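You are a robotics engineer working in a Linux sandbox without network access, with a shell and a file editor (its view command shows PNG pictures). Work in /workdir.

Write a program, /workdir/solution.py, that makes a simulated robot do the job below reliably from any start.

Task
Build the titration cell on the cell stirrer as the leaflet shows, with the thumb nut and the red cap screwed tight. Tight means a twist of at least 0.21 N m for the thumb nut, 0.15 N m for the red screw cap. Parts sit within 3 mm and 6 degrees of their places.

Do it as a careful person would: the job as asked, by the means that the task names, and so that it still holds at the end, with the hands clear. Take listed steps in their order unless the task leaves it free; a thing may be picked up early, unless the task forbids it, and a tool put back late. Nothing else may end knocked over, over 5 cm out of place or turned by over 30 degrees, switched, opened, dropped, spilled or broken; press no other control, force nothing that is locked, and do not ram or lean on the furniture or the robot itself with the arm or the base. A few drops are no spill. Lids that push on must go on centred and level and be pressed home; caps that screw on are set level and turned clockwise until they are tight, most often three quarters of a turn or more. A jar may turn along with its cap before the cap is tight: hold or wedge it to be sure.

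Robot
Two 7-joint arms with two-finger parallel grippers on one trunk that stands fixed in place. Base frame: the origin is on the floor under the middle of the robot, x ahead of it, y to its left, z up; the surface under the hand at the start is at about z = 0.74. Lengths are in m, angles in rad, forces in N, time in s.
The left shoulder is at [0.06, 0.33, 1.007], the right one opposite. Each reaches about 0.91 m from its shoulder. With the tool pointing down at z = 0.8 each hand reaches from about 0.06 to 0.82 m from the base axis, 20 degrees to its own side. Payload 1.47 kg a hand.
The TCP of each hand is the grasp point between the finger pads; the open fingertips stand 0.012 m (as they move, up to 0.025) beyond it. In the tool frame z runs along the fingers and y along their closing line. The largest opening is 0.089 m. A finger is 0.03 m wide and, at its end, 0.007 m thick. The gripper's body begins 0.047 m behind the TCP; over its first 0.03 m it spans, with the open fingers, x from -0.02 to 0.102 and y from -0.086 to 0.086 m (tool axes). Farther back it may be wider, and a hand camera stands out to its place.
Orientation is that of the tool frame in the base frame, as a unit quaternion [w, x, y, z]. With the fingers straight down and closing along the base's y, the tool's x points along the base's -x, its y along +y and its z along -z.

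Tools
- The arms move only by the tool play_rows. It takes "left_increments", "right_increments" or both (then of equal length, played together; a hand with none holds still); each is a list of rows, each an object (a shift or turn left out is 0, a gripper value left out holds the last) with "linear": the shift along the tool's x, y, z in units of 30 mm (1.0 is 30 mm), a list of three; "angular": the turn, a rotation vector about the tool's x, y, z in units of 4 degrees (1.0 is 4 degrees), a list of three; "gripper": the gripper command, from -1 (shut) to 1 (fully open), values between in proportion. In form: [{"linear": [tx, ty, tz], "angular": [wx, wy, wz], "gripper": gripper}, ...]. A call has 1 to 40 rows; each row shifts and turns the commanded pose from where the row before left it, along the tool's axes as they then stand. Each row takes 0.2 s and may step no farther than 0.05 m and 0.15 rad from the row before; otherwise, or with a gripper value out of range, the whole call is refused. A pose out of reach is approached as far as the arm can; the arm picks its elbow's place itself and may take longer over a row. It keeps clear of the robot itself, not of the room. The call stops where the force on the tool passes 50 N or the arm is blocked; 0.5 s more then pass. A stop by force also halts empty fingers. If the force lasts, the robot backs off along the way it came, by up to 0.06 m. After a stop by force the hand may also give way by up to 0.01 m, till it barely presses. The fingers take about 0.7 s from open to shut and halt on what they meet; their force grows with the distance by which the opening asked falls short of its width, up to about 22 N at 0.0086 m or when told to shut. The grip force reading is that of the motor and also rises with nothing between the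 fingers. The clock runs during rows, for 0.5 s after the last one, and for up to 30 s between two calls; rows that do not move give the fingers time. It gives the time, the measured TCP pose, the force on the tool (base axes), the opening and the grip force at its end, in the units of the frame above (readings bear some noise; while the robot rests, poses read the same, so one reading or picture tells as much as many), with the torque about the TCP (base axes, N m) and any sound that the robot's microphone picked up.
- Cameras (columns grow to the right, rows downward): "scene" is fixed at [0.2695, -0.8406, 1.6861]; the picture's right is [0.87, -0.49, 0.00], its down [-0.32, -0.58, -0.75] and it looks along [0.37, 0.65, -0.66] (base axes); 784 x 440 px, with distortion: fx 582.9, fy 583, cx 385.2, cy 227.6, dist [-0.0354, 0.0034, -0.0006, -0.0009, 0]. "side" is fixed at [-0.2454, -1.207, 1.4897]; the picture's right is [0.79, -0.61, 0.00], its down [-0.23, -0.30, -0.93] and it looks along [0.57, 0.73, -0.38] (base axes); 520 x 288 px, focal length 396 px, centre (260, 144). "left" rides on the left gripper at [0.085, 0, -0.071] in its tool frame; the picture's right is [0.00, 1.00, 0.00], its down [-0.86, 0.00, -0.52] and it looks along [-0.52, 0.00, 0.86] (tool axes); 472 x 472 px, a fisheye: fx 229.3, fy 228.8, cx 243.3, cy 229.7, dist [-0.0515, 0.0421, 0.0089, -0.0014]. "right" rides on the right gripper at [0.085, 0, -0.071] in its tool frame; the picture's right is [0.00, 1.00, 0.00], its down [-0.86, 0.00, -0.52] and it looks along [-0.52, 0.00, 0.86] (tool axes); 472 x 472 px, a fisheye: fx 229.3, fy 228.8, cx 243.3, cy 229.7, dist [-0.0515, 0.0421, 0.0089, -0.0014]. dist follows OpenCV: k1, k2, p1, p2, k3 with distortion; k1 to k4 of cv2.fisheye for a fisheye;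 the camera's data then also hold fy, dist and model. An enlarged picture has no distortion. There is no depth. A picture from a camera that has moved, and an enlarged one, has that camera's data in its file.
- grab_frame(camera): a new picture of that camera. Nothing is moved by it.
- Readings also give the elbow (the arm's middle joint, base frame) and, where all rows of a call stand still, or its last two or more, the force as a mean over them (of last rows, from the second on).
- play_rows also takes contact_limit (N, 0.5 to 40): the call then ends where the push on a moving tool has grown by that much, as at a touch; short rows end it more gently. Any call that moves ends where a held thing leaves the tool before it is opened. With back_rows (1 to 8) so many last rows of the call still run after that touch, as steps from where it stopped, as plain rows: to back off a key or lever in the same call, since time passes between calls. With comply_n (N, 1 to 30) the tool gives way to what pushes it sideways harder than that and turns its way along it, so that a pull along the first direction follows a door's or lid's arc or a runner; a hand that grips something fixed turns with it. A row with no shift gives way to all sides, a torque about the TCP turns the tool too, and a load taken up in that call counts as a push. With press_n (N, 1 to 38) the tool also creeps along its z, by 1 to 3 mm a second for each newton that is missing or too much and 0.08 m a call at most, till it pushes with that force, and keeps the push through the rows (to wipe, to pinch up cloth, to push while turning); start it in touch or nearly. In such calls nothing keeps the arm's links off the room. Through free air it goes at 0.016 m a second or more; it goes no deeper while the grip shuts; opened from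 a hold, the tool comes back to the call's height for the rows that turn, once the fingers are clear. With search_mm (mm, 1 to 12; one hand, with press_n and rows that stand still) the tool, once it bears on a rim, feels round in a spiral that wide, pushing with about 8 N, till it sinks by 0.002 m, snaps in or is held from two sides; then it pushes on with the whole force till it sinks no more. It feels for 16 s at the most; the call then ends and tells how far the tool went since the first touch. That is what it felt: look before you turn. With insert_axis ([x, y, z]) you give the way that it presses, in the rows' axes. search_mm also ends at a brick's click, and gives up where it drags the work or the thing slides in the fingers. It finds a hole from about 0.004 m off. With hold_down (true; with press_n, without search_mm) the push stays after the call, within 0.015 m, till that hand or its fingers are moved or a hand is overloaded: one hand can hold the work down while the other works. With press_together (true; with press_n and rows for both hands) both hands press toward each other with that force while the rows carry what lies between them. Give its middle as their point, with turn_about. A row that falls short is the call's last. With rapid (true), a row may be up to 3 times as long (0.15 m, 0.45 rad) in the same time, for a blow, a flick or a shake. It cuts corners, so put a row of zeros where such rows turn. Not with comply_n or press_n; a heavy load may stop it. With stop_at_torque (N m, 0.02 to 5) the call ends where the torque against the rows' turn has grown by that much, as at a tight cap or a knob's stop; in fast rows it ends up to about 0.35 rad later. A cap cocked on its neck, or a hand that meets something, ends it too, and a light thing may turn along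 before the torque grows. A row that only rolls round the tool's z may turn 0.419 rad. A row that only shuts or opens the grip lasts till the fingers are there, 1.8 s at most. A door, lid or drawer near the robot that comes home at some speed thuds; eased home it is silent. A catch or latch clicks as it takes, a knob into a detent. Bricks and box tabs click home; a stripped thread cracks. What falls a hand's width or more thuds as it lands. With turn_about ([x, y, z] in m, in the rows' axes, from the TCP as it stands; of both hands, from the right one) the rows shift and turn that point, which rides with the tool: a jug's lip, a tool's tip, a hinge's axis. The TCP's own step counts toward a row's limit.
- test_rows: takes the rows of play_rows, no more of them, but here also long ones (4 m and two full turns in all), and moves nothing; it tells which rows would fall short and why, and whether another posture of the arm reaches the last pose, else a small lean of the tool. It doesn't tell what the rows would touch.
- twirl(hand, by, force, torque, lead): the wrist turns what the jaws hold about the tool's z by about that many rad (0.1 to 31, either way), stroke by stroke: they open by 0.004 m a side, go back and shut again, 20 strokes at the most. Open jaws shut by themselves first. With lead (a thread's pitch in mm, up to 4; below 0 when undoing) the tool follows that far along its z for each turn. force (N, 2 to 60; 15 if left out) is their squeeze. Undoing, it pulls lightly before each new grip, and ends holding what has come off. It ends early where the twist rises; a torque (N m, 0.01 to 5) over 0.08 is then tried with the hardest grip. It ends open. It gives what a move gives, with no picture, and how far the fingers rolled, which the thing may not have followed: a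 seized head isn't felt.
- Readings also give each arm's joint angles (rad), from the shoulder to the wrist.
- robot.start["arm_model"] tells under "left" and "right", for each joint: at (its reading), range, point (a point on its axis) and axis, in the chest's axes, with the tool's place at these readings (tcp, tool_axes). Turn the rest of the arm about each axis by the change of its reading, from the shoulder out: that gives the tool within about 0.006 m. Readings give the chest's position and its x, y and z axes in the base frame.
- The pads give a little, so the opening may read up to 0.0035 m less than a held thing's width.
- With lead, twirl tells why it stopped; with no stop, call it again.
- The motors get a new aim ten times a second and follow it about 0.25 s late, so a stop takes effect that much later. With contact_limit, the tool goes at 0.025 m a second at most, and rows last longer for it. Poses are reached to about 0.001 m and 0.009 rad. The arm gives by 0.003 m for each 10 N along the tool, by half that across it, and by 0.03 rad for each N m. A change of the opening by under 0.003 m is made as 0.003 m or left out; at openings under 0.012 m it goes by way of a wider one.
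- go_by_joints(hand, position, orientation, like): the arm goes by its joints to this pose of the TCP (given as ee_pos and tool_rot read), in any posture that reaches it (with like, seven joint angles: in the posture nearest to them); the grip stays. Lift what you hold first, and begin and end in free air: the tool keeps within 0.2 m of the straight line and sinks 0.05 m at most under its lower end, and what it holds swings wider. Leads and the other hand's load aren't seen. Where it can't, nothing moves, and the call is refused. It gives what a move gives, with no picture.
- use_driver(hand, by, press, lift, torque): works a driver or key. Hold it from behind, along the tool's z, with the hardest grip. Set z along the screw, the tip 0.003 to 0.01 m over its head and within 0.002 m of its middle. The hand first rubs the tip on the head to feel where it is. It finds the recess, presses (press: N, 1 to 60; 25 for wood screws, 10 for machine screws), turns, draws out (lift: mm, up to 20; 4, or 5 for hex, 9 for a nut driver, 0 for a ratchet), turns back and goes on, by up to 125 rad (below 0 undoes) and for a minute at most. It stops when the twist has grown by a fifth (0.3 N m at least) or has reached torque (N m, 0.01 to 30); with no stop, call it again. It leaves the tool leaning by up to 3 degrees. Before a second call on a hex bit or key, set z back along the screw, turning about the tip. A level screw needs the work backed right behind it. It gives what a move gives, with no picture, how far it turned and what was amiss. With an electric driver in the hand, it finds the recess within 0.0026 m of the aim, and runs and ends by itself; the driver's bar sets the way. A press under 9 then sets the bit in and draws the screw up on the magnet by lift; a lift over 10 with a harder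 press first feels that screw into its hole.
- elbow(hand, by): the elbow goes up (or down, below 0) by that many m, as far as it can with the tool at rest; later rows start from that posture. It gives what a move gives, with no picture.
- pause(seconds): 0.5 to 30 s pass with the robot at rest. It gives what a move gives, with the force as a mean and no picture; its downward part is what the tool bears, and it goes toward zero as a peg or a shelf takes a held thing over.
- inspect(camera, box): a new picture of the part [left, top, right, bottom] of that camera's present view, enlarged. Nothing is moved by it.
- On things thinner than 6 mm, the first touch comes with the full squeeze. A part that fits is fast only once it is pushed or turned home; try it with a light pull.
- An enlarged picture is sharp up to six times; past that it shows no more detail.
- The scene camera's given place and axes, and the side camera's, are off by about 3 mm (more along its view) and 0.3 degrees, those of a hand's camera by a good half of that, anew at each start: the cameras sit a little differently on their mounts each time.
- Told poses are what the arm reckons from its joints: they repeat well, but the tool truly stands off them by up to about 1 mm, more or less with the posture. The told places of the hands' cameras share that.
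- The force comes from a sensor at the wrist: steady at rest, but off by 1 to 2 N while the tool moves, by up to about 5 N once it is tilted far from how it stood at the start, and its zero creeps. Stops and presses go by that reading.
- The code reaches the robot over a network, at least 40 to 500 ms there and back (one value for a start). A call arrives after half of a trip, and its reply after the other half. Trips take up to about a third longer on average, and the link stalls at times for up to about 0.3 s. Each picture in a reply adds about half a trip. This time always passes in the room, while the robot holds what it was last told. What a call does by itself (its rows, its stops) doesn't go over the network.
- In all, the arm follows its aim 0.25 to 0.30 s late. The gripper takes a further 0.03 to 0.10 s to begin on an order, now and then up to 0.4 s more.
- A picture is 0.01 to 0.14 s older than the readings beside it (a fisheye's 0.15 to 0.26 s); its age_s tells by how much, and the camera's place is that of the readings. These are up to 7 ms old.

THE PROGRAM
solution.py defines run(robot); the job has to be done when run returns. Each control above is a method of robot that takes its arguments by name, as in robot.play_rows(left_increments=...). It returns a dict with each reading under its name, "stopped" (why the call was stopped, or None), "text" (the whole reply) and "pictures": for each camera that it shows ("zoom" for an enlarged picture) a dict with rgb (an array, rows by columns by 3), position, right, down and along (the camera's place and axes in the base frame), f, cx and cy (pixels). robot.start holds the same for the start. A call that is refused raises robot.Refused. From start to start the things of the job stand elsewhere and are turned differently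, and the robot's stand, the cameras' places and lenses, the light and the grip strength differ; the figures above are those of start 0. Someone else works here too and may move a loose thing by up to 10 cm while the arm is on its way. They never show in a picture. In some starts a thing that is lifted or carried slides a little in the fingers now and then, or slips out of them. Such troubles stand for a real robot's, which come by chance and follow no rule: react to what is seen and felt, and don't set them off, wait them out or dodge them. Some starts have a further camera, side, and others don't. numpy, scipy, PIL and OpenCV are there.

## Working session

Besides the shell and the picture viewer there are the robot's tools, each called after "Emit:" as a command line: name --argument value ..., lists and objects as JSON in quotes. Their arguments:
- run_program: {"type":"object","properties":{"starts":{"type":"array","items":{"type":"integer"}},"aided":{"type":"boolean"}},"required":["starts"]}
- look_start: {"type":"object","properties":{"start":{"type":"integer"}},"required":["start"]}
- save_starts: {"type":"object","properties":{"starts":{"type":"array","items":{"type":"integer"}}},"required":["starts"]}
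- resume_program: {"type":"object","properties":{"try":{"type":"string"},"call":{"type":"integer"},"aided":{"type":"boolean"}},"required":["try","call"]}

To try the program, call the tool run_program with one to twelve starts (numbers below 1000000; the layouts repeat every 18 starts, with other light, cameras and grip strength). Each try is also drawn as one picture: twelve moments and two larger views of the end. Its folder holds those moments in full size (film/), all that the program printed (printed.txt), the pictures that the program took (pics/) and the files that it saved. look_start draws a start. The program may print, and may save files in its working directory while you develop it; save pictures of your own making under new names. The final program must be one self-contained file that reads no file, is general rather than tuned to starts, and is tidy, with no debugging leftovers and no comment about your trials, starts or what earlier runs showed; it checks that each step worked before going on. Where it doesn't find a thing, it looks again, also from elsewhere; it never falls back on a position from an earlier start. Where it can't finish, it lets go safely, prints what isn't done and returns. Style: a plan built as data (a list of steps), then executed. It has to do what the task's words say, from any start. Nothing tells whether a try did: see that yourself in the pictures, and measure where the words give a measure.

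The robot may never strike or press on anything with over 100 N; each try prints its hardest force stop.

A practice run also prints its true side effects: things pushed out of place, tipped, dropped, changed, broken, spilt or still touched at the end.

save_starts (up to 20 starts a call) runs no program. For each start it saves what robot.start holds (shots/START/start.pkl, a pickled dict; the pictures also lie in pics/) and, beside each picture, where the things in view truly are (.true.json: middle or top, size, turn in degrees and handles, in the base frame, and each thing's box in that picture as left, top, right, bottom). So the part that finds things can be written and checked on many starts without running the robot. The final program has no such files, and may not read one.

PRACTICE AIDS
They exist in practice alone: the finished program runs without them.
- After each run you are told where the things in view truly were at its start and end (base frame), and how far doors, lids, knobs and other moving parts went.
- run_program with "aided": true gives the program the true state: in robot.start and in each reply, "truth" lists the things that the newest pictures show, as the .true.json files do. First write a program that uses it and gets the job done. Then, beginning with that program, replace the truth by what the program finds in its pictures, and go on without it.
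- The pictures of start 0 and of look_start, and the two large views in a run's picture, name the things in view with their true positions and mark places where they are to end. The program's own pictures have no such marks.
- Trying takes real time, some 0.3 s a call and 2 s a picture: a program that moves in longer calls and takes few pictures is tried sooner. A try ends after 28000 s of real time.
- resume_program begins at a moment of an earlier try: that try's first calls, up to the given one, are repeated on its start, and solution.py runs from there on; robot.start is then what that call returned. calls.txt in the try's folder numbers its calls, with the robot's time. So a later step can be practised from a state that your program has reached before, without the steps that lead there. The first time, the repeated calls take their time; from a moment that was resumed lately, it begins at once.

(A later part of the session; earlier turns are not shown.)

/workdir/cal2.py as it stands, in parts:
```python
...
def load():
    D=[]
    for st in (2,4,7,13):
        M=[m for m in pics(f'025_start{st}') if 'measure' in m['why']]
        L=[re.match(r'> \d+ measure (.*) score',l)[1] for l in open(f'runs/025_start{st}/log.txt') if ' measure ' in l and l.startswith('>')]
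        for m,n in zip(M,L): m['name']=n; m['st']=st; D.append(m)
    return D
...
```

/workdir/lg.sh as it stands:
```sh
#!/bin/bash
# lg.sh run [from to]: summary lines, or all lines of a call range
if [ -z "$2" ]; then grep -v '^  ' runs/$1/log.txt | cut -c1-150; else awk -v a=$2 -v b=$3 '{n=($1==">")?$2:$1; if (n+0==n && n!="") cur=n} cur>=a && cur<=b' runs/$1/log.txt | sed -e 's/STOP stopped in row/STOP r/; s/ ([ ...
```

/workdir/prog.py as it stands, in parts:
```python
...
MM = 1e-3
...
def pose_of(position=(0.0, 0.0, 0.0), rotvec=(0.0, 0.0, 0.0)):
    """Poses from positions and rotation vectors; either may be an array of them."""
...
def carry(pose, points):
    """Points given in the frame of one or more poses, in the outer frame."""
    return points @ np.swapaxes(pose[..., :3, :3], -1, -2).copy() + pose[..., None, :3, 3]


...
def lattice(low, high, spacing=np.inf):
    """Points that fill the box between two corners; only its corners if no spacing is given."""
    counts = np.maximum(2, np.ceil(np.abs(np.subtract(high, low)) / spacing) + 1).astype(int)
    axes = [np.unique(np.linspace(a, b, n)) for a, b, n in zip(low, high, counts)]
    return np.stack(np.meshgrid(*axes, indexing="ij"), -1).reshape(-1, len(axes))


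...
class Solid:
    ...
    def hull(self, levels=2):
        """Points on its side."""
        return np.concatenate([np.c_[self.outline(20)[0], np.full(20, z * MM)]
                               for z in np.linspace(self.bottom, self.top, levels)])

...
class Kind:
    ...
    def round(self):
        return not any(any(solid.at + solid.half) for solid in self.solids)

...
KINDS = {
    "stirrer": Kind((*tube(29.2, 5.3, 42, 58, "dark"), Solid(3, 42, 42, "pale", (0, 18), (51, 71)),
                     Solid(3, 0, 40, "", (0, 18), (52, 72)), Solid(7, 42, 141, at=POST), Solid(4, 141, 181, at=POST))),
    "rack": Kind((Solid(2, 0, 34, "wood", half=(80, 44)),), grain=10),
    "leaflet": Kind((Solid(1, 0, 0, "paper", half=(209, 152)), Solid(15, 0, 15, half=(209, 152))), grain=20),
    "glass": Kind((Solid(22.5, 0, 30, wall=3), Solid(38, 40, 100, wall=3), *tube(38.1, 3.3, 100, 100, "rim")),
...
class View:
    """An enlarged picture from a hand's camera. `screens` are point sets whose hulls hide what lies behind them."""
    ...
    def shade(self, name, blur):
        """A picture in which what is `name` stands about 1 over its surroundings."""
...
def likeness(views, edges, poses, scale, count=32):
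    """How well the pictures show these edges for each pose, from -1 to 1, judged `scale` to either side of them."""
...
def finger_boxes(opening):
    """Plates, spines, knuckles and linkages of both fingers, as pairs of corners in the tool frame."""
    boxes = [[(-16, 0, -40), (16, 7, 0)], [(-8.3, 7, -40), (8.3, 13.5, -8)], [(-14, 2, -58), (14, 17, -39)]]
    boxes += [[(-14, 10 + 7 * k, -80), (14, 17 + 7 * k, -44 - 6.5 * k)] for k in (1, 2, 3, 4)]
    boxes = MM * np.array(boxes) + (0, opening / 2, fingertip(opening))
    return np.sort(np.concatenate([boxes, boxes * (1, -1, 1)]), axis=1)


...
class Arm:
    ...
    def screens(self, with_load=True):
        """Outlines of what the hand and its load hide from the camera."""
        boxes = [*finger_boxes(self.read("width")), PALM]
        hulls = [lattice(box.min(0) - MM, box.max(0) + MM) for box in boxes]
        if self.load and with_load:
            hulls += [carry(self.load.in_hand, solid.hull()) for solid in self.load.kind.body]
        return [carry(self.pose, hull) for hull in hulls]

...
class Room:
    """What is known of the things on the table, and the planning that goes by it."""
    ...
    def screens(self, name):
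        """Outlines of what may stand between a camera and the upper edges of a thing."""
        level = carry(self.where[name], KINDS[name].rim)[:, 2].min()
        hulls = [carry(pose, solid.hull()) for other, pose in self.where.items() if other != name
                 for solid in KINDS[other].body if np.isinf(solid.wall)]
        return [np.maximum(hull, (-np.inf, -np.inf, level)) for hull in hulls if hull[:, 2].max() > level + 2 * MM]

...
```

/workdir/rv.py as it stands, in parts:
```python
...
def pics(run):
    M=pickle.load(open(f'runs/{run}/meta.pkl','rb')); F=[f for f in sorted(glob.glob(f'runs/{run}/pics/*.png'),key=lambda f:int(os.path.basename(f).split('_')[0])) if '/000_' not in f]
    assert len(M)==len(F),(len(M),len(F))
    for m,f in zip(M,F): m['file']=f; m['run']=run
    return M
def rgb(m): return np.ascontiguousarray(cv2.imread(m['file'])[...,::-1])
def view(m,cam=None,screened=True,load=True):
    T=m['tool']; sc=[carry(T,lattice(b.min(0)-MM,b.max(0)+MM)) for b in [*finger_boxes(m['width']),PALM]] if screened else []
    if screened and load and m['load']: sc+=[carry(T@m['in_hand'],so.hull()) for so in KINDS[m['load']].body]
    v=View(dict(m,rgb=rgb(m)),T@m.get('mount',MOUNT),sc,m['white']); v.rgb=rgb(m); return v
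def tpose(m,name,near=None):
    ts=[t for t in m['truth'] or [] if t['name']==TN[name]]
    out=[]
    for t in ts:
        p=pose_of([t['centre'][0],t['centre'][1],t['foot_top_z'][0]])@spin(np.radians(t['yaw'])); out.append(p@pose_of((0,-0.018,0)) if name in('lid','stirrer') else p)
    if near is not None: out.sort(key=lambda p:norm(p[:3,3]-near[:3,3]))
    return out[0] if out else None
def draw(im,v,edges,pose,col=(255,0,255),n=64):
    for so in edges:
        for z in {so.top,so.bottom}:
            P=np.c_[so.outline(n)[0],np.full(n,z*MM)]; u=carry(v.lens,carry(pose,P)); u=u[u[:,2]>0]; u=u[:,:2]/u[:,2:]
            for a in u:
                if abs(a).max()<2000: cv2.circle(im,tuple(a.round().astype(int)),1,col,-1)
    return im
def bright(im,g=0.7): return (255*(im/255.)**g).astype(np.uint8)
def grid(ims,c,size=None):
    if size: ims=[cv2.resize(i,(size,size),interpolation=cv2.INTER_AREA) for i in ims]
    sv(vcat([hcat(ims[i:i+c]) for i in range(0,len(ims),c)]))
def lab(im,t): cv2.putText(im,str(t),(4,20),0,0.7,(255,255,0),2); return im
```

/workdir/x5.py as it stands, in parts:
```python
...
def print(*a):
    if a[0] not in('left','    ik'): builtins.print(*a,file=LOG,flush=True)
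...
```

```bash
cd /workdir; for s in 56 58 64; do echo "#### $s"; awk '/== set the left/{f=1} /== fit the glass/{f=0} f' runs/040_start$s/log.txt | grep -v '^  ' | cut -c1-140; done
```

```text
#### 56
== set the left camera call 44
> calibration lid 6 cost 12.6 cpu 1.1
> 47 measure lid score 0.47/0.73 moved [6.4, -1.3] head -140 err [2.7, 1.6, 0.0] tilt 0 yaw 0.3 
> 50 measure lid score 0.39/0.60 moved [-5.7, 0.1] head -10 err [-2.9, 1.6, 0.0] tilt 0 yaw 0.3 
> 53 measure lid score 0.43/0.66 moved [3.8, -4.2] head 120 err [0.8, -2.6, 0.0] tilt 0 yaw 0.7 
> 56 measure lid score 0.46/0.71 moved [0.2, -2.5] head 110 err [1.0, -5.1, 0.0] tilt 0 yaw 1.1 
> 59 measure lid score 0.48/0.75 moved [-5.6, 7.6] head -10 err [-4.6, 2.5, 0.0] tilt 0 yaw 0.7 
! __call__ Trouble: the lid does not stay where it is seen
!! TROUBLE 59 the lid does not stay where it is seen
> 61 RECOVERED
== set the left camera call 61
> calibration lid 6 cost 12.6 cpu 0.8
> 64 measure lid score 0.46/0.74 moved [7.5, -1.0] head -140 err [2.9, 1.6, 0.0] tilt 0 yaw 0.4 
> 67 measure lid score 0.38/0.60 moved [-5.9, 0.2] head -10 err [-3.0, 1.8, 0.0] tilt 0 yaw 0.4 
> 70 measure lid score 0.42/0.66 moved [4.0, -4.2] head 120 err [1.0, -2.4, 0.0] tilt 0 yaw 0.8 
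> 73 measure lid score 0.47/0.72 moved [-0.1, -2.1] head 110 err [0.9, -4.6, 0.0] tilt 0 yaw 1.0 
> 76 measure lid score 0.48/0.74 moved [-5.6, 6.8] head -10 err [-4.7, 2.2, 0.0] tilt 0 yaw 1.2 
! __call__ Trouble: the lid does not stay where it is seen
!! TROUBLE 76 the lid does not stay where it is seen
> 78 RECOVERED
== set the left camera call 78
> calibration lid 6 cost 12.6 cpu 0.9
> 81 measure lid score 0.47/0.73 moved [7.6, -1.1] head -150 err [3.0, 1.1, 0.0] tilt 0 yaw 0.3 
! __call__ Trouble: the lid does not stay where it is seen
!! TROUBLE 81 the lid does not stay where it is seen
> 83 RECOVERED
== set the left camera call 83
> calibration lid 6 cost 12.6 cpu 0.8
> 86 measure lid score 0.49/0.75 moved [0.1, 0.7] head -140 err [3.1, 1.8, 0.0] tilt 0 yaw 0.4 
> 89 measure lid score 0.38/0.59 moved [-5.8, -0.3] head -10 err [-2.7, 1.5, 0.0] tilt 0 yaw 0.2 
> 92 measure lid score 0.43/0.66 moved [3.7, -3.9] head 120 err [1.0, -2.4, 0.0] tilt 0 yaw 0.6 
> 95 measure lid score 0.47/0.72 moved [-0.2, -2.5] head 110 err [0.8, -4.9, 0.0] tilt 0 yaw 0.6 
> 98 measure lid score 0.49/0.74 moved [-5.5, 6.9] head -10 err [-4.7, 1.9, 0.0] tilt 0 yaw 0.8 
! __call__ Trouble: the lid does not stay where it is seen
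!! TROUBLE 98 the lid does not stay where it is seen
> 100 RECOVERED
== set the right camera call 101
> calibration gas tube 6 cost 11.9 cpu 0.9
> 104 measure gas tube score 0.75/0.75 moved [3.2, -6.2] head 140 err [2.4, -3.9, 0.0] tilt 0 
> 107 measure gas tube score 0.71/0.72 moved [-5.0, 3.4] head 10 err [-2.6, -0.5, 0.0] tilt 0 
> 110 measure gas tube score 0.79/0.79 moved [5.8, 2.0] head -120 err [3.2, 1.6, 0.0] tilt 0 
> 113 measure gas tube score 0.95/0.95 moved [-0.9, -2.4] head -120 err [2.3, -0.8, 0.0] tilt 0 
> 116 measure gas tube score 0.96/0.96 moved [-2.8, 1.2] head 0 err [-0.5, 0.4, 0.0] tilt 0 
> 119 measure gas tube score 0.96/0.95 moved [0.5, -3.0] head 120 err [0.0, -2.6, 0.0] tilt 0 
> camera right ([1.0, 1.2, 3.4], [-0.03, 0.05, 0.15])
#### 58
== set the left camera call 22
> calibration lid 6 cost 12.6 cpu 0.8
> 25 measure lid score 0.46/0.73 moved [2.3, -1.0] head -140 err [1.6, 1.1, 0.0] tilt 0 yaw 0.4 
> 28 measure lid score 0.37/0.62 moved [-5.0, -0.3] head -10 err [-3.3, 0.8, 0.0] tilt 0 yaw 0.2 
> 31 measure lid score 0.41/0.64 moved [3.8, -3.2] head 120 err [0.5, -2.5, 0.0] tilt 0 yaw 0.8 
> 34 measure lid score 0.43/0.70 moved [-1.7, 2.4] head 120 err [-1.2, -0.1, 0.0] tilt 0 yaw 0.1 
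> 37 measure lid score 0.41/0.72 moved [0.0, 0.9] head 0 err [-1.2, 0.8, 0.0] tilt 0 yaw -0.1 
> 40 measure lid score 0.40/0.71 moved [1.6, -1.1] head -120 err [0.4, -0.3, 0.0] tilt 0 yaw 0.4 
> camera left ([0.0, 0.7, 5.5], [-0.01, 0.07, 0.2])
== set the right camera call 40
> calibration gas tube 6 cost 11.9 cpu 0.9
> 44 measure gas tube score 0.74/0.76 moved [-4.4, 3.4] head 130 err [-1.0, 3.1, -0.0] tilt 0 
> 47 measure gas tube score 0.75/0.74 moved [3.1, -4.0] head -0 err [2.1, -1.0, -0.0] tilt 0 
> 50 measure gas tube score 0.81/0.79 moved [-5.2, 0.4] head -130 err [-3.1, -0.5, -0.0] tilt 0 
> 53 measure gas tube score 0.94/0.94 moved [-0.8, -2.4] head -120 err [-3.9, -2.9, -0.0] tilt 0 
> 56 measure gas tube score 0.96/0.96 moved [8.0, 2.0] head 0 err [4.1, -1.0, -0.0] tilt 0 
! __call__ Trouble: the gas tube does not stay where it is seen
!! TROUBLE 56 the gas tube does not stay where it is seen
> 58 RECOVERED
== set the right camera call 58
> calibration gas tube 6 cost 11.9 cpu 0.8
> 61 measure gas tube score 0.74/0.76 moved [-5.0, 4.1] head 130 err [-0.9, 3.1, -0.0] tilt 0 
> 64 measure gas tube score 0.74/0.74 moved [3.0, -4.2] head 0 err [2.2, -1.1, -0.0] tilt 0 
> 67 measure gas tube score 0.81/0.79 moved [-5.3, 0.5] head -130 err [-3.2, -0.6, -0.0] tilt 0 
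> 70 measure gas tube score 0.94/0.94 moved [-0.5, -2.4] head -120 err [-3.7, -2.9, -0.0] tilt 0 
> 73 measure gas tube score 0.96/0.96 moved [8.0, 2.1] head 0 err [4.4, -0.8, -0.0] tilt 0 
! __call__ Trouble: the gas tube does not stay where it is seen
!! TROUBLE 73 the gas tube does not stay where it is seen
> 75 RECOVERED
== set the right camera call 75
> calibration gas tube 6 cost 11.9 cpu 0.8
> 78 measure gas tube score 0.73/0.76 moved [-5.2, 4.3] head 130 err [-0.8, 3.5, -0.0] tilt 0 
> 81 measure gas tube score 0.75/0.74 moved [3.0, -4.4] head -0 err [2.2, -0.9, -0.0] tilt 0 
> 84 measure gas tube score 0.81/0.79 moved [-5.2, 0.3] head -130 err [-2.9, -0.6, -0.0] tilt 0 
> 87 measure gas tube score 0.94/0.94 moved [-0.9, -2.1] head -120 err [-3.9, -2.7, -0.0] tilt 0 
> 90 measure gas tube score 0.96/0.96 moved [8.0, 1.7] head -0 err [4.1, -1.0, -0.0] tilt 0 
! __call__ Trouble: the gas tube does not stay where it is seen
!! TROUBLE 90 the gas tube does not stay where it is seen
> 92 RECOVERED
== set the right camera call 92
> calibration gas tube 6 cost 11.9 cpu 1.0
> 95 measure gas tube score 0.73/0.75 moved [-4.9, 4.5] head 130 err [-0.8, 3.5, -0.0] tilt 0 
> 98 measure gas tube score 0.74/0.74 moved [2.9, -4.7] head 0 err [2.1, -1.2, -0.0] tilt 0 
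> 101 measure gas tube score 0.81/0.79 moved [-5.1, 0.4] head -130 err [-3.1, -0.8, -0.0] tilt 0 
> 104 measure gas tube score 0.94/0.94 moved [-0.9, -2.2] head -120 err [-4.0, -3.0, -0.0] tilt 0 
> 107 measure gas tube score 0.96/0.96 moved [8.2, 2.0] head -0 err [4.3, -1.0, -0.0] tilt 0 
! __call__ Trouble: the gas tube does not stay where it is seen
!! TROUBLE 107 the gas tube does not stay where it is seen
> 109 RECOVERED
#### 64
== set the left camera call 22
> calibration generator 6 cost 11.9 cpu 0.9
> 26 measure generator score 0.77/0.92 moved [1.2, -1.1] head -160 err [1.2, -1.2, 0.0] tilt 0 
> 29 measure generator score 0.75/0.90 moved [-0.7, 1.6] head -30 err [0.5, 0.5, 0.0] tilt 0 
> 32 measure generator score 0.69/0.86 moved [-0.7, -1.7] head 100 err [-0.2, -1.2, 0.0] tilt 0 
> 35 measure generator score 0.90/0.94 moved [-0.4, 2.3] head 100 err [-0.6, 1.1, 0.0] tilt 0 
> 38 measure generator score 0.84/0.91 moved [2.6, -2.2] head -30 err [2.1, -1.1, 0.0] tilt 0 
> 41 measure generator score 0.85/0.90 moved [-3.0, -0.5] head -160 err [-0.9, -1.6, 0.0] tilt 0 
> camera left ([-1.7, 0.5, 3.6], [-0.01, 0.01, -0.16])
== set the right camera call 41
> calibration gas tube 6 cost 11.9 cpu 1.0
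> 45 measure gas tube score 0.79/0.77 moved [1.7, -0.0] head 130 err [0.1, -1.4, -0.0] tilt 0 
> 48 measure gas tube score 0.37/0.53 moved [9.0, 1.2] head 0 err [9.1, -0.1, -0.0] tilt 0 
! __call__ Trouble: the gas tube does not stay where it is seen
!! TROUBLE 48 the gas tube does not stay where it is seen
> 50 RECOVERED
== set the right camera call 50
> calibration gas tube 6 cost 11.9 cpu 0.9
> 53 measure gas tube score 0.79/0.77 moved [-9.1, -1.1] head 130 err [-0.1, -1.2, -0.0] tilt 0 
! __call__ Trouble: the gas tube does not stay where it is seen
!! TROUBLE 53 the gas tube does not stay where it is seen
> 55 RECOVERED
== set the right camera call 55
> calibration gas tube 6 cost 11.9 cpu 0.9
> 58 measure gas tube score 0.79/0.77 moved [-0.0, 0.1] head 130 err [-0.1, -1.2, -0.0] tilt 0 
> 61 measure gas tube score 0.36/0.53 moved [9.3, 1.3] head 0 err [9.2, 0.1, -0.0] tilt 0 
! __call__ Trouble: the gas tube does not stay where it is seen
!! TROUBLE 61 the gas tube does not stay where it is seen
> 63 RECOVERED
== set the right camera call 63
> calibration gas tube 6 cost 11.9 cpu 1.0
> 66 measure gas tube score 0.79/0.76 moved [-9.4, -1.1] head 130 err [-0.2, -1.0, -0.0] tilt 0 
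! __call__ Trouble: the gas tube does not stay where it is seen
!! TROUBLE 66 the gas tube does not stay where it is seen
> 68 RECOVERED
```

```bash
cd /workdir; cat rv.py; ./lg.sh 040_start64 41 50 200
```

```text
"helpers to replay the pictures of a run"
import sys,time,pickle,glob,json,os
os.environ['OMP_NUM_THREADS']='1'
exec(open('prog.py').read())
from ortho import hcat,vcat,sv
TN={'stirrer':'cell stirrer','rack':'electrode holder','leaflet':'cell leaflet','glass':'glass cell body','disc':'stirring disc','lid':'cell lid','thumb nut':'thumb nut','red cap':'red screw cap','generator':'generator electrode','septum':'rubber septum','wide sleeve':'wide joint sleeve','left sleeve':'narrow joint sleeve','right sleeve':'narrow joint sleeve','black electrode':'black indicator electrode','gas tube':'gas inlet tube','drying tube':'orange drying tube'}
def pics(run):
    M=pickle.load(open(f'runs/{run}/meta.pkl','rb')); F=[f for f in sorted(glob.glob(f'runs/{run}/pics/*.png'),key=lambda f:int(os.path.basename(f).split('_')[0])) if '/000_' not in f]
    assert len(M)==len(F),(len(M),len(F))
    for m,f in zip(M,F): m['file']=f; m['run']=run
    return M
def rgb(m): return np.ascontiguousarray(cv2.imread(m['file'])[...,::-1])
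def view(m,cam=None,screened=True,load=True):
    T=m['tool']; sc=[carry(T,lattice(b.min(0)-MM,b.max(0)+MM)) for b in [*finger_boxes(m['width']),PALM]] if screened else []
    if screened and load and m['load']: sc+=[carry(T@m['in_hand'],so.hull()) for so in KINDS[m['load']].body]
    v=View(dict(m,rgb=rgb(m)),T@m.get('mount',MOUNT),sc,m['white']); v.rgb=rgb(m); return v
def tpose(m,name,near=None):
    ts=[t for t in m['truth'] or [] if t['name']==TN[name]]
    out=[]
    for t in ts:
        p=pose_of([t['centre'][0],t['centre'][1],t['foot_top_z'][0]])@spin(np.radians(t['yaw'])); out.append(p@pose_of((0,-0.018,0)) if name in('lid','stirrer') else p)
    if near is not None: out.sort(key=lambda p:norm(p[:3,3]-near[:3,3]))
    return out[0] if out else None
def draw(im,v,edges,pose,col=(255,0,255),n=64):
    for so in edges:
        for z in {so.top,so.bottom}:
            P=np.c_[so.outline(n)[0],np.full(n,z*MM)]; u=carry(v.lens,carry(pose,P)); u=u[u[:,2]>0]; u=u[:,:2]/u[:,2:]
            for a in u:
                if abs(a).max()<2000: cv2.circle(im,tuple(a.round().astype(int)),1,col,-1)
    return im
def bright(im,g=0.7): return (255*(im/255.)**g).astype(np.uint8)
def grid(ims,c,size=None):
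    if size: ims=[cv2.resize(i,(size,size),interpolation=cv2.INTER_AREA) for i in ims]
    sv(vcat([hcat(ims[i:i+c]) for i in range(0,len(ims),c)]))
def lab(im,t): cv2.putText(im,str(t),(4,20),0,0.7,(255,255,0),2); return im
> 41 measure generator score 0.85/0.90 moved [-3.0, -0.5] head -160 err [-0.9, -1.6, 0.0] tilt 0 
> camera left ([-1.7, 0.5, 3.6], [-0.01, 0.01, -0.16])
== set the right camera call 41
  42 t79 l go_b  p[219.8, 329.9, 1149.8] d F[0.3, -0.1, -0.2] T[0.02, 0.02, 0.0] w88.8/0  
> calibration gas tube 6 cost 11.9 cpu 1.0
  43 t84 r go_b  p[698.3, -316.8, 899.7] d F[0.0, -0.1, -0.2] T[0.01, 0.0, 0.0] w88.8/0  
  44 t85 r paus  p[698.4, -316.7, 899.8] d[0.1, -0.3, -0.2] F[-0.1, -0.1, -0.3] T[0.02, -0.01, -0.01] w88.8/0  
> 45 measure gas tube score 0.79/0.77 moved [1.7, -0.0] head 130 err [0.1, -1.4, -0.0] tilt 0 
  46 t89 r go_b  p[698.4, -316.6, 900.1] d F[-0.3, -0.1, -0.1] T[0.01, -0.05, 0.0] w88.8/0  
  47 t90 r paus  p[698.4, -316.7, 900.3] d[0.1, -0.3, 0.3] F[-0.1, -0.3, -0.4] T[0.03, -0.01, 0.0] w88.8/0  
> 48 measure gas tube score 0.37/0.53 moved [9.0, 1.2] head 0 err [9.1, -0.1, -0.0] tilt 0 
! __call__ Trouble: the gas tube does not stay where it is seen
!! TROUBLE 48 the gas tube does not stay where it is seen
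  49 t91 r play1 {'grip': 88.8} p[698.4, -316.7, 900.3] d[0.0, 0.0, 0.0] F[-0.1, -0.2, -0.1] T[0.01, -0.01, 0.0] w88.8/0  
  50 t92 r play2  p[698.6, -316.7, 910.1] d[0.2, 0.0, -0.2] F[-0.2, -0.2, -0.3] T[0.02, -0.04, -0.01] w88.8/0  
> 50 RECOVERED
== set the right camera call 50
> calibration gas tube 6 cost 11.9 cpu 0.9
```

```bash
cd /workdir; cat > t1.py <<'E'
from rv import *
M=pics('040_start64'); ims=[]
for m in M:
    if m['n'] in (45,48):
        v=view(m); im=bright(v.rgb); t=tpose(m,'gas tube')
        draw(im,v,KINDS['gas tube'].edges,t,(0,255,0)); 
        if m['n']==48: draw(im,v,KINDS['gas tube'].edges,pose_of((0.0091,0,0))@t)
        ims.append(lab(im,m['n'])); s=v.shade('purple',1.0); ims.append(np.dstack([(np.clip(s,0,1.3)*190).astype(np.uint8)]*3))
        print(v.white,[likeness([v],KINDS['gas tube'].edges,(pose_of((d,0,0))@t)[None],s*MM)[0].round(2) for d in (0,0.0091) for s in (3,2,0.7)])
grid(ims,4,380)
E
python t1.py
```

```text
[4.824086  4.8056784 4.7304573] [np.float64(0.7), np.float64(0.72), np.float64(0.4), np.float64(0.05), np.float64(0.03), np.float64(0.0)]
[4.824086  4.8056784 4.7304573] [np.float64(0.68), np.float64(0.73), np.float64(0.64), np.float64(0.42), np.float64(0.36), np.float64(0.19)]
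```

View /workdir/v/a.png

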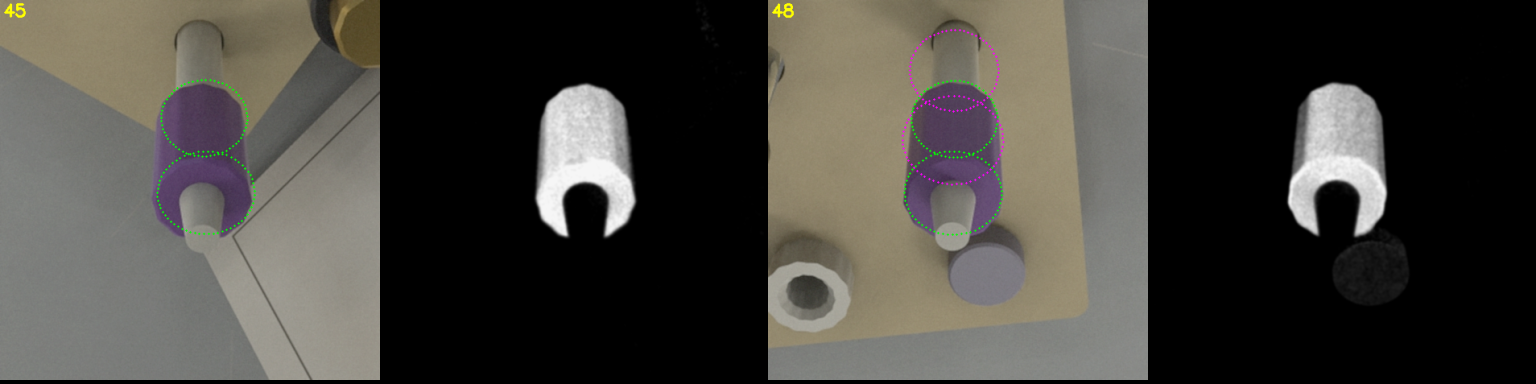

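```bash
cd /workdir; cat >> rv.py <<'E'
def fullview(m,name):
    ro=Room([]); ro.where.update(m['where']); T=m['tool']
    sc=[carry(T,lattice(b.min(0)-MM,b.max(0)+MM)) for b in [*finger_boxes(m['width']),PALM]]
    if m['load']: sc+=[carry(T@m['in_hand'],so.hull()) for so in KINDS[m['load']].body]
    v=View(dict(m,rgb=rgb(m)),T@m['mount'],sc+ro.screens(name),m['white']); v.rgb=rgb(m); return v
def masked(v): return (bright(v.rgb)*(0.45+0.55*v.open[...,None])).astype(np.uint8)
E
cat > t1.py <<'E'
from rv import *
M=pics('040_start64'); ims=[]
for m in M:
    if m['n'] in (45,48):
        v=fullview(m,'gas tube'); ims.append(lab(masked(v),m['n'])); print(m['where']['leaflet'].round(3),v.eye)
    if m['n'] in (45,):
        print([t for t in m['truth'] if 'leaf' in t['name']])
grid(ims,4,380)
E
python t1.py
```

```text
[[-0.011  0.5   -0.866  0.812]
 [-1.    -0.005  0.009 -0.145]
 [ 0.     0.866  0.5    0.872]
 [ 0.     0.     0.     1.   ]] [ 0.64388303 -0.2515641   0.97087189]
[{'name': 'cell leaflet', 'centre': [0.838, -0.156, 0.873], 'size': [0.42, 0.193, 0.265], 'yaw': -90.0, 'tilt': 0, 'foot_top_z': [0.74, 1.005]}]
[[-0.011  0.5   -0.866  0.812]
 [-1.    -0.005  0.009 -0.145]
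 [ 0.     0.866  0.5    0.872]
 [ 0.     0.     0.     1.   ]] [ 0.7834 -0.3167  0.9713]
```

View /workdir/v/a.png

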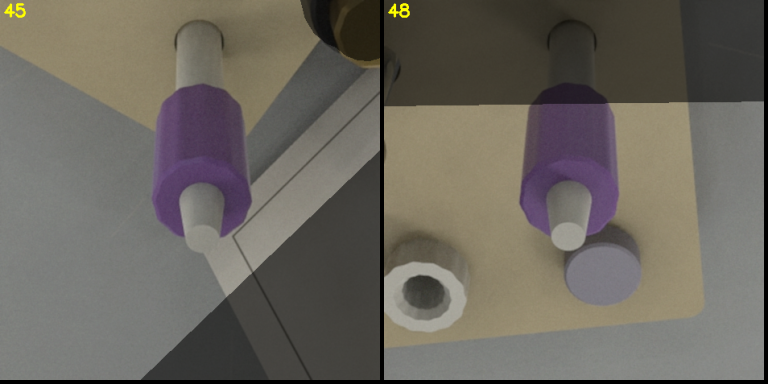

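```bash
cd /workdir; ./lg.sh 040_start57 180 200 200 | grep -v paus; echo; ./lg.sh 040_start64 178 198 200| grep -v paus; echo; ./lg.sh 040_start68 85 101 200| grep -v paus
```

```text
  180 t270 r go_b  p[748.9, -271.6, 894.4] d F[-1.2, 0.3, -0.9] T[-0.09, -0.17, 0.02] w14.4/27  
  181 t272 r play8 {'conta': 5.0} p[748.9, -272.0, 854.0] d[-0.1, -0.1, -0.1] F[-0.5, 0.4, -0.3] T[-0.07, -0.07, 0.0] w14.4/27  
  182 t274 r play7 {'conta': 5.0} p[749.1, -271.8, 844.1] d[0.1, 0.1, 8.0] F[-0.3, 0.1, 0.2] T[-0.04, -0.09, 0.01] w14.4/27 STOP r 7 touch
> 182 lower short -0.0 True
  183 t275 r play1 {'grip': 20.0} p[749.1, -271.8, 844.0] d[0.0, 0.0, -0.1] F[-0.4, 0.2, -0.1] T[-0.04, -0.05, 0.01] w19.5/0  
  184 t277 r play6  p[748.2, -271.4, 889.3] d[-0.9, 0.4, 0.2] F[-0.6, 1.1, -0.9] T[-0.19, -0.1, -0.01] w19.5/0  
> 184 RECOVERED
== fit the lid call 184
> plan lid left cost 1.6 lean 15 head 30 p[-1.8, -27.5, 50.3] cpu 0.9
  185 t281 r go_b  p[219.9, -330.2, 1149.4] d F[-0.7, 0.4, -0.2] T[-0.07, -0.11, -0.02] w19.5/0  
  186 t284 l go_b  p[495.2, 295.8, 1070.1] d F[-1.0, 0.2, 0.4] T[-0.03, -0.13, 0.0] w81.3/0  
  189 t286 l play1 {'grip': 28.0} p[495.2, 295.8, 1070.0] d[-0.3, 0.3, 0.5] F[-0.9, 0.4, 0.4] T[-0.05, -0.11, 0.0] w27.9/0  
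  190 t288 l go_b  p[560.3, 263.2, 888.1] d F[-0.8, 0.3, -0.3] T[-0.04, -0.13, -0.02] w27.9/0  
> 192 measure lid score 0.59/0.72 moved [-0.3, -0.4] head 37 err [-0.5, -0.1, 0.0] tilt 0 yaw -0.4 
  193 t291 l play1  p[560.3, 263.3, 888.3] d[-0.5, 0.7, 0.0] F[-1.0, 0.4, -0.2] T[-0.05, -0.15, -0.03] w27.9/0  
  194 t295 l play16 {'conta': 6.0} p[560.8, 262.7, 808.9] d[0.0, 0.1, 0.6] F[-0.9, 0.4, -0.1] T[-0.06, -0.13, -0.03] w27.9/0  
  195 t297 l play7 {'conta': 6.0} p[561.0, 262.5, 790.9] d[0.2, -0.1, 0.6] F[-1.0, 0.3, -0.1] T[-0.04, -0.15, -0.02] w27.9/0  
  196 t298 l play1 {'grip': 0.0} p[560.9, 262.6, 790.9] d[0.1, -0.0, 0.6] F[-1.2, 0.4, -0.2] T[-0.05, -0.17, -0.03] w0.0/21  
!! TROUBLE 196 the fingers did not close on the lid
  197 t299 l play1 {'grip': 5.0} p[560.9, 262.5, 790.9] d[0.0, -0.1, 0.0] F[-1.1, 0.4, -0.1] T[-0.05, -0.16, -0.03] w3.9/0  
  198 t301 l play6  p[560.3, 262.2, 830.3] d[-0.6, -0.4, -0.6] F[-1.0, 0.3, -0.2] T[-0.05, -0.15, -0.03] w3.9/0  
> 198 RECOVERED
== fit the lid call 198
> plan lid left cost 1.6 lean 15 head 30 p[-1.8, -27.5, 50.3] cpu 0.9
  199 t304 l go_b  p[495.0, 295.6, 1069.9] d F[-0.6, 0.2, 0.1] T[-0.03, -0.09, 0.0] w3.9/0  

  178 t270 r go_b  p[699.9, -317.2, 894.7] d F[0.1, -0.7, -0.4] T[0.08, 0.02, 0.0] w14.9/28  
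  179 t272 r play8 {'conta': 5.0} p[700.1, -317.6, 854.9] d[-0.0, -0.4, 0.3] F[0.4, -0.8, -0.4] T[0.1, 0.05, -0.01] w14.9/28  
  180 t274 r play7 {'conta': 5.0} p[700.6, -317.6, 844.7] d[0.5, -0.4, 8.1] F[0.5, -0.7, 0.2] T[0.04, 0.04, -0.01] w14.9/28 STOP r 7 touch
> 180 lower short 0.1 True
  181 t275 r play1 {'grip': 20.0} p[699.9, -316.9, 844.7] d[-0.7, 0.7, 0.0] F[0.5, -0.6, 0.0] T[0.07, 0.07, -0.01] w19.5/0  
  182 t277 r play6  p[700.3, -317.4, 889.4] d[-0.3, 0.2, -0.3] F[0.3, -0.9, -0.5] T[0.12, 0.05, -0.01] w19.5/0  
> 182 RECOVERED
== fit the lid call 182
> plan lid left cost 0.9 lean 0 head 0 p[0.0, -26.4, 47.0] cpu 0.9
  183 t281 r go_b  p[220.0, -329.6, 1150.9] d F[1.0, -0.3, 0.8] T[0.03, 0.19, 0.0] w19.5/0  
  184 t284 l go_b  p[696.7, 217.8, 1069.2] d F[0.4, 0.1, 0.2] T[-0.01, 0.07, -0.01] w25.1/0  
  187 t286 l play1 {'grip': 28.0} p[696.5, 218.0, 1069.5] d[0.3, 0.4, -0.0] F[0.4, 0.1, 0.0] T[-0.01, 0.06, -0.01] w28.4/0  
  188 t290 l go_b  p[736.5, 220.3, 885.2] d F[0.0, -0.1, -0.5] T[0.01, 0.01, -0.01] w28.4/0  
> 190 measure lid score 0.57/0.70 moved [-3.5, -0.5] head -121 err [1.0, -0.3, 0.0] tilt 0 yaw -0.4 
  191 t292 l play1  p[733.1, 219.3, 884.4] d[0.1, -0.4, -0.6] F[0.1, -0.1, -0.2] T[0.02, 0.02, -0.01] w28.4/0  
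  192 t295 l play16 {'conta': 6.0} p[732.7, 219.4, 804.4] d[-0.3, -0.3, -0.6] F[0.1, 0.1, 0.2] T[-0.01, 0.01, 0.0] w28.4/0  
  193 t297 l play7 {'conta': 6.0} p[732.5, 219.4, 786.4] d[-0.5, -0.3, -0.6] F[0.3, 0.3, -0.4] T[-0.05, 0.05, -0.01] w28.4/0  
  194 t299 l play1 {'grip': 0.0} p[732.6, 219.3, 786.2] d[-0.4, -0.4, -0.8] F[0.4, 0.4, -0.2] T[-0.06, 0.06, -0.01] w0.0/21  
!! TROUBLE 194 the fingers did not close on the lid
  195 t300 l play1 {'grip': 5.0} p[732.6, 219.3, 786.2] d[0.0, 0.0, 0.0] F[0.2, 0.3, -0.2] T[-0.05, 0.04, -0.01] w4.0/0  
  196 t302 l play6  p[733.3, 219.6, 826.8] d[0.7, 0.3, 0.6] F[0.3, 0.4, -0.3] T[-0.06, 0.05, 0.0] w4.0/0  
> 196 RECOVERED
== fit the lid call 196
> plan lid left cost 0.8 lean 0 head 0 p[0.0, -26.4, 47.0] cpu 0.9
  197 t306 l go_b  p[692.6, 217.1, 1069.6] d F[0.1, -0.2, -0.3] T[0.04, 0.01, 0.01] w4.0/0  

> 85 measure glass score 0.53/0.54 moved [-0.5, 0.4] head -13 err [1.1, 0.1, 0.0] tilt 0 
== fit the disc call 85
> plan disc right cost 3.9 lean 15 head 20 p[2.1, 0.8, 31.3] cpu 1.6
  86 t141 l go_b  p[219.5, 330.1, 1150.1] d F[0.7, -0.2, -0.1] T[0.02, 0.07, 0.01] w80.7/0  
  87 t144 r go_b  p[669.9, -54.6, 1070.0] d F[-0.3, 0.0, 0.0] T[0.01, -0.04, 0.0] w88.8/0  
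  90 t147 r play1 {'grip': 30.0} p[669.8, -54.6, 1069.7] d[-0.1, -1.0, 0.2] F[-0.3, 0.0, 0.1] T[0.0, -0.03, -0.01] w29.7/0  
  91 t148 r go_b  p[730.2, -27.4, 888.0] d F[0.0, -0.1, 0.0] T[0.03, 0.0, 0.01] w29.7/0  
> 93 measure disc score 0.86/0.95 moved [0.9, -1.4] head 20 err [-0.0, 0.3, 0.0] tilt 0 
  94 t150 r play1  p[730.5, -28.3, 888.3] d[-0.6, -0.4, 0.0] F[-0.2, 0.1, 0.2] T[0.0, -0.02, 0.0] w29.7/0  
  95 t155 r play20 {'conta': 6.0} p[730.9, -29.1, 788.6] d[-0.2, -1.2, -0.7] F[-0.2, 0.2, 0.1] T[-0.03, -0.01, 0.0] w29.7/0  
  96 t157 r play7 {'conta': 6.0} p[730.8, -28.2, 770.8] d[-0.3, -0.3, -0.5] F[-0.3, 0.0, 0.1] T[0.0, -0.04, 0.0] w29.7/0  
  97 t158 r play1 {'grip': 0.0} p[730.5, -28.4, 771.0] d[-0.6, -0.5, -0.3] F[-0.2, 0.1, 0.1] T[0.0, -0.02, -0.02] w0.0/21  
!! TROUBLE 97 the fingers did not close on the disc
  98 t159 r play1 {'grip': 5.0} p[730.4, -28.5, 770.8] d[-0.1, -0.1, -0.2] F[-0.2, 0.2, 0.1] T[-0.01, -0.03, -0.01] w4.1/0  
  99 t160 r play4  p[730.6, -28.7, 800.5] d[0.1, -0.3, -0.5] F[-0.2, 0.1, 0.0] T[0.01, -0.03, -0.01] w4.1/0  
> 99 RECOVERED
== fit the disc call 99
> plan disc right cost 3.9 lean 15 head 20 p[2.1, 0.8, 31.3] cpu 1.6
  100 t163 r go_b  p[670.3, -56.0, 1069.3] d F[-0.3, -0.4, -0.6] T[0.06, -0.07, 0.01] w4.1/0  
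```

```bash
cd /workdir; cat > lidst.py <<'E'
"lid and glass against the stirrer, from the truth, after the lid step and at the end"
import sys,glob,pickle,numpy as np
def rel(t,a,name,nom):
    s=t['cell stirrer']; c,n=np.cos(np.radians(s['yaw'])),np.sin(np.radians(s['yaw']))
    d=(np.array(t[name]['centre'])-s['centre'])[:2]*1e3
    return np.round(np.array([c*d[0]+n*d[1],-n*d[0]+c*d[1]])-nom,1)
for d in sorted(sum((glob.glob(f'runs/{r}*') for r in sys.argv[1:]),[])):
    P=[p for p in pickle.load(open(d+'/meta.pkl','rb')) if 'where' in p and p['truth']]
    t={}; o=[]
    for p,q in zip(P,P[1:]+[{'step':None}]):
        t.update({x['name']:x for x in p['truth']})
        if q['step']!=p['step'] and p['step'] in('fit the lid','fit the septum','fit the drying tube'):
            o.append(f"{p['step'][8:11]}: lid {rel(t,0,'cell lid',0)} y{(t['cell lid']['yaw']-t['cell stirrer']['yaw']+180)%360-180:.0f} gl {rel(t,0,'glass cell body',(0,-18))}"+(f" sep {rel(t,0,'rubber septum',(0,-44.4))}" if 'lid' not in p['step'] else ''))
    print(d[5:],' | '.join(o))
E
python lidst.py 028 030 031 040 | sed 's/  */ /g; s/\[ /[/g; s/ \]/]/g' | cut -c1-190
```

```text
028_start1 lid: lid [-0.8 -1.2] y-1 gl [1. -1.2] | sep: lid [-1. -0.2] y-1 gl [-0.5 -0.4] sep [-1.6 0.3] | dry: lid [-1. -0.2] y-1 gl [-0.5 -0.4] sep [-2.6 0.1]
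028_start3 lid: lid [-0. 0.] y1 gl [0.3 1.] | sep: lid [-0. 0.] y0 gl [0.3 1.] sep [0.8 0.4] | dry: lid [-0. 0.] y0 gl [0.3 1.] sep [0.8 0.4]
028_start4 lid: lid [0.4 0.9] y0 gl [0.4 -0.8] | sep: lid [0.9 -0.4] y-1 gl [0.7 -0.8] sep [0.9 0.5] | dry: lid [0. -0.] y-2 gl [0.7 -0.8] sep [-1.3 0.4]
028_start5 lid: lid [-1.1 -0.9] y0 gl [0.2 0.9] | sep: lid [0. 0.] y0 gl [0.5 0.9] sep [0.1 -0.8]
028_start6 lid: lid [0.2 -1.] y-1 gl [-0.8 -0.4] | sep: lid [0.2 -1.] y0 gl [-0.5 -0.4] sep [0.5 -0.3] | dry: lid [0.2 -1.] y0 gl [-0.5 -0.4] sep [0.5 -0.3]
028_start7 lid: lid [-0. 0.] y0 gl [0.6 1.] | sep: lid [-1. 1.] y-1 gl [0.6 1.] sep [-1.5 0.3] | dry: lid [-1. -0.] y-1 gl [0.6 1.] sep [-1.5 0.3]
030_start18 lid: lid [-0. 0.] y0 gl [-0.3 0.] | sep: lid [-0. 0.] y1 gl [-0.3 0.] sep [0.2 0.4]
030_start20 lid: lid [-1. -0.3] y0 gl [-0.4 1.2] | sep: lid [-0.7 -1.2] y0 gl [-0.1 0.3] sep [-1.6 -0.8] | dry: lid [-1. -0.3] y-1 gl [-0.1 0.3] sep [-1.9 0.2]
030_start23 lid: lid [-1.1 -0.9] y0 gl [-0.9 -0.] | sep: lid [0. 0.] y0 gl [0.2 0.9] sep [-0.7 -0.8] | dry: lid [0. 0.] y0 gl [0.2 0.9] sep [-0.7 -0.8]
030_start26 lid: lid [-0.9 -0.4] y0 gl [-0.3 1.4] | sep: lid [-0.5 -1.3] y0 gl [0.1 0.5] sep [0.2 -0.4] | dry: lid [-0.9 -0.4] y0 gl [-0.8 0.1] sep [-0.7 -0.8]
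030_start27 lid: lid [0. -0.] y-1 gl [0.2 -1.] | sep: lid [0. -0.] y-1 gl [-0.1 -0.] sep [0.1 1.1] | dry: lid [0. -0.] y-1 gl [-0.1 -0.] sep [0.4 0.1]
030_start28 lid: lid [0. 1.4] y0 gl [0.4 0.3] | sep: lid [0. 1.4] y0 gl [0.4 0.3] sep [-0. 1.3] | dry: lid [0. 1.4] y0 gl [0.4 0.3] sep [-0. 1.3]
030_start29 lid: lid [0.9 -1.1] y0 gl [-0.2 -0.1] | sep: lid [-0. 0.] y0 gl [-1.2 0.] sep [0.6 -0.] | dry: lid [0.9 -1.1] y0 gl [0.8 -0.2] sep [1.5 -1.1]
030_start30 lid: lid [-0. -1.4] y-1 gl [-0.6 -0.4] | sep: lid [-0.7 -0.7] y0 gl [-0.3 -0.4] sep [-0.1 -0.2] | dry: lid [-1.4 0.] y0 gl [-1. 0.3] sep [-0.8 -0.8]
030_start31 
030_start32 lid: lid [-1.2 -0.7] y-1 gl [-0.2 0.3] | sep: lid [-1. 0.3] y0 gl [0.1 0.3] sep [-1.3 0.] | dry: lid [-1. 0.3] y0 gl [0.1 0.3] sep [-1.3 0.]
030_start33 lid: lid [-0. 0.] y0 gl [-0.1 -0.] | sep: lid [-0.9 -0.3] y1 gl [0.2 -0.] sep [-0.7 -0.5]
030_start35 lid: lid [0. -1.] y0 gl [0.3 0.] | sep: lid [-0. 0.] y0 gl [0.3 1.] sep [-0.2 -0.6] | dry: lid [-0. 0.] y0 gl [0.3 0.] sep [-0.2 -0.6]
031_start36 lid: lid [1. -0.] y0 gl [0.7 -0.] | sep: lid [2. -0.] y1 gl [0.7 -0.] sep [2.2 0.4] | dry: lid [1. -0.] y1 gl [0.7 -0.] sep [2.2 0.4]
031_start37 lid: lid [1.2 -0.8] y0 gl [1. -1.2] | sep: lid [0.2 -1.] y0 gl [0.8 -0.2] sep [0.3 -0.5] | dry: lid [0.2 -1.] y0 gl [1. -1.2] sep [0.3 -0.5]
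031_start39 lid: lid [-0. 0.] y0 gl [0.3 1.] | sep: lid [1. 0.] y0 gl [0.3 1.] sep [0.8 -0.6] | dry: lid [0. 0.] y-1 gl [-0. 1.] sep [-1. -0.6]
031_start40 lid: lid [0.9 -0.4] y1 gl [-0. -1.7] | sep: lid [0. -0.] y1 gl [0.4 -0.8] sep [1.1 0.1] | dry: lid [0. -0.] y0 gl [0.4 -0.8] sep [0.7 -0.8]
031_start42 lid: lid [0.2 -1.] y-1 gl [-0.8 -0.4] | sep: lid [-0. 0.] y0 gl [-0.5 -0.4] sep [0.5 -0.3] | dry: lid [-0. 0.] y0 gl [-0.5 -0.4] sep [-0.4 -0.5]
031_start43 lid: lid [-0. 0.] y0 gl [-0.4 -0.] | sep: lid [-0. 0.] y0 gl [-0.4 -0.] sep [-0.5 0.4] | dry: lid [-0. 0.] y0 gl [-0.4 -0.] sep [0.5 0.4]
031_start44 lid: lid [-0.5 -1.3] y0 gl [0.1 0.5] | sep: lid [0. 0.] y0 gl [1. 0.9] sep [0.2 -0.4] | dry: lid [0. 0.] y0 gl [0.1 0.5] sep [0.2 -0.4]
031_start49 lid: lid [0.1 -1.] y0 gl [-0.4 -0.1] | sep: lid [-0. 0.] y0 gl [0.6 -0.] sep [-0.1 0.2] | dry: lid [-0. 0.] y0 gl [0.6 -0.] sep [-0.1 -0.8]
031_start50 lid: lid [1.6 -1.5] y-1 gl [0.5 -1.]
031_start51 lid: lid [-0. 0.] y1 gl [-0.1 -0.] | sep: lid [-0. 0.] y1 gl [-0.8 -0.4] sep [0.3 -0.2] | dry: lid [-0. 0.] y1 gl [-0.8 -0.4] sep [0.3 -0.2]
031_start52 lid: lid [0. 0.] y0 gl [0.2 -0.4] | sep: lid [0. 0.] y0 gl [0.4 0.5] sep [0.8 0.3]
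031_start53 lid: lid [-0. 0.] y0 gl [0.3 1.] | sep: lid [-0. 0.] y0 gl [0.3 1.] sep [-0.2 -0.6] | dry: lid [-0. 0.] y0 gl [0.3 0.] sep [-0.2 0.4]
040_start54 lid: lid [1. 1.] y1 gl [-0.3 0.] | sep: lid [1. -0.] y1 gl [0.7 -0.] sep [1.2 0.4] | dry: lid [1. 1.] y1 gl [0.7 1.] sep [1.2 1.4]
040_start55 lid: lid [0.2 -1.] y0 gl [-1.1 -0.6] | sep: lid [0.2 -1.] y0 gl [-1.1 -0.6] sep [0.3 -0.5] | dry: lid [0.2 -1.] y0 gl [-1.1 -0.6] sep [0.3 -0.5]
040_start56 lid: lid [-2.2 0.4] y-2 gl [-2. -0.3] | sep: lid [-2.2 0.4] y-2 gl [-1.1 0.] sep [-4.1 0.6] | dry: lid [-2.2 0.4] y-2 gl [-1.1 0.] sep [-4.1 0.6]
040_start57 lid: lid [-0. 0.] y1 gl [0.3 0.] | sep: lid [1. 0.] y0 gl [0.3 0.] sep [0.8 0.4] | dry: lid [1. 0.] y1 gl [0.3 0.] sep [0.8 0.4]
040_start58 lid: lid [-0.9 0.4] y0 gl [-0.5 -0.4] | sep: lid [-1.3 -0.5] y-2 gl [-1.7 0.1] sep [-2.8 0.5] | dry: lid [-0.9 0.4] y-2 gl [-1.7 0.1] sep [-2.4 1.4]
040_start59 lid: lid [-0.1 -1.] y0 gl [-1. -1.] | sep: lid [0. 0.] y0 gl [0. -1.1] sep [0.4 0.1] | dry: lid [0. 0.] y0 gl [0. -1.1] sep [0.3 -0.9]
040_start62 lid: lid [0.4 -0.9] y0 gl [-1.7 -0.3] | sep: lid [0. 0.] y0 gl [-0.8 0.1] sep [0.2 -0.4] | dry: lid [0. 0.] y0 gl [-0.8 0.1] sep [0.2 -0.4]
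040_start63 lid: lid [0. -0.] y0 gl [1.1 -0.6] | sep: lid [0. -0.] y0 gl [0.8 0.3] sep [-0.5 -0.2] | dry: lid [0. -0.] y0 gl [1.1 -0.6] sep [0.4 0.1]
040_start64 lid: lid [0.7 -0.7] y0 gl [0.4 -1.1] | sep: lid [-0.7 -0.7] y0 gl [0.4 -1.1] sep [-0.8 -0.8] | dry: lid [-0.7 -0.7] y0 gl [0.4 -1.1] sep [-1.5 -0.1]
040_start68 lid: lid [0. -0.] y0 gl [-0.2 0.3] | sep: lid [1. -0.3] y0 gl [0.5 -1.] sep [0.2 0.4] | dry: lid [1. -0.3] y0 gl [0.5 -1.] sep [1.1 0.1]
040_start69 lid: lid [0.9 0.3] y-1 gl [1.1 -0.6] | sep: lid [0.9 0.3] y-1 gl [1.1 -0.6] sep [402.7 124.9]
040_start71 lid: lid [-0. 0.] y1 gl [-0.7 -0.] | sep: lid [-0. 0.] y1 gl [0.3 1.] sep [0.8 0.4] | dry: lid [-0. 0.] y1 gl [0.3 1.] sep [0.8 0.4]
```

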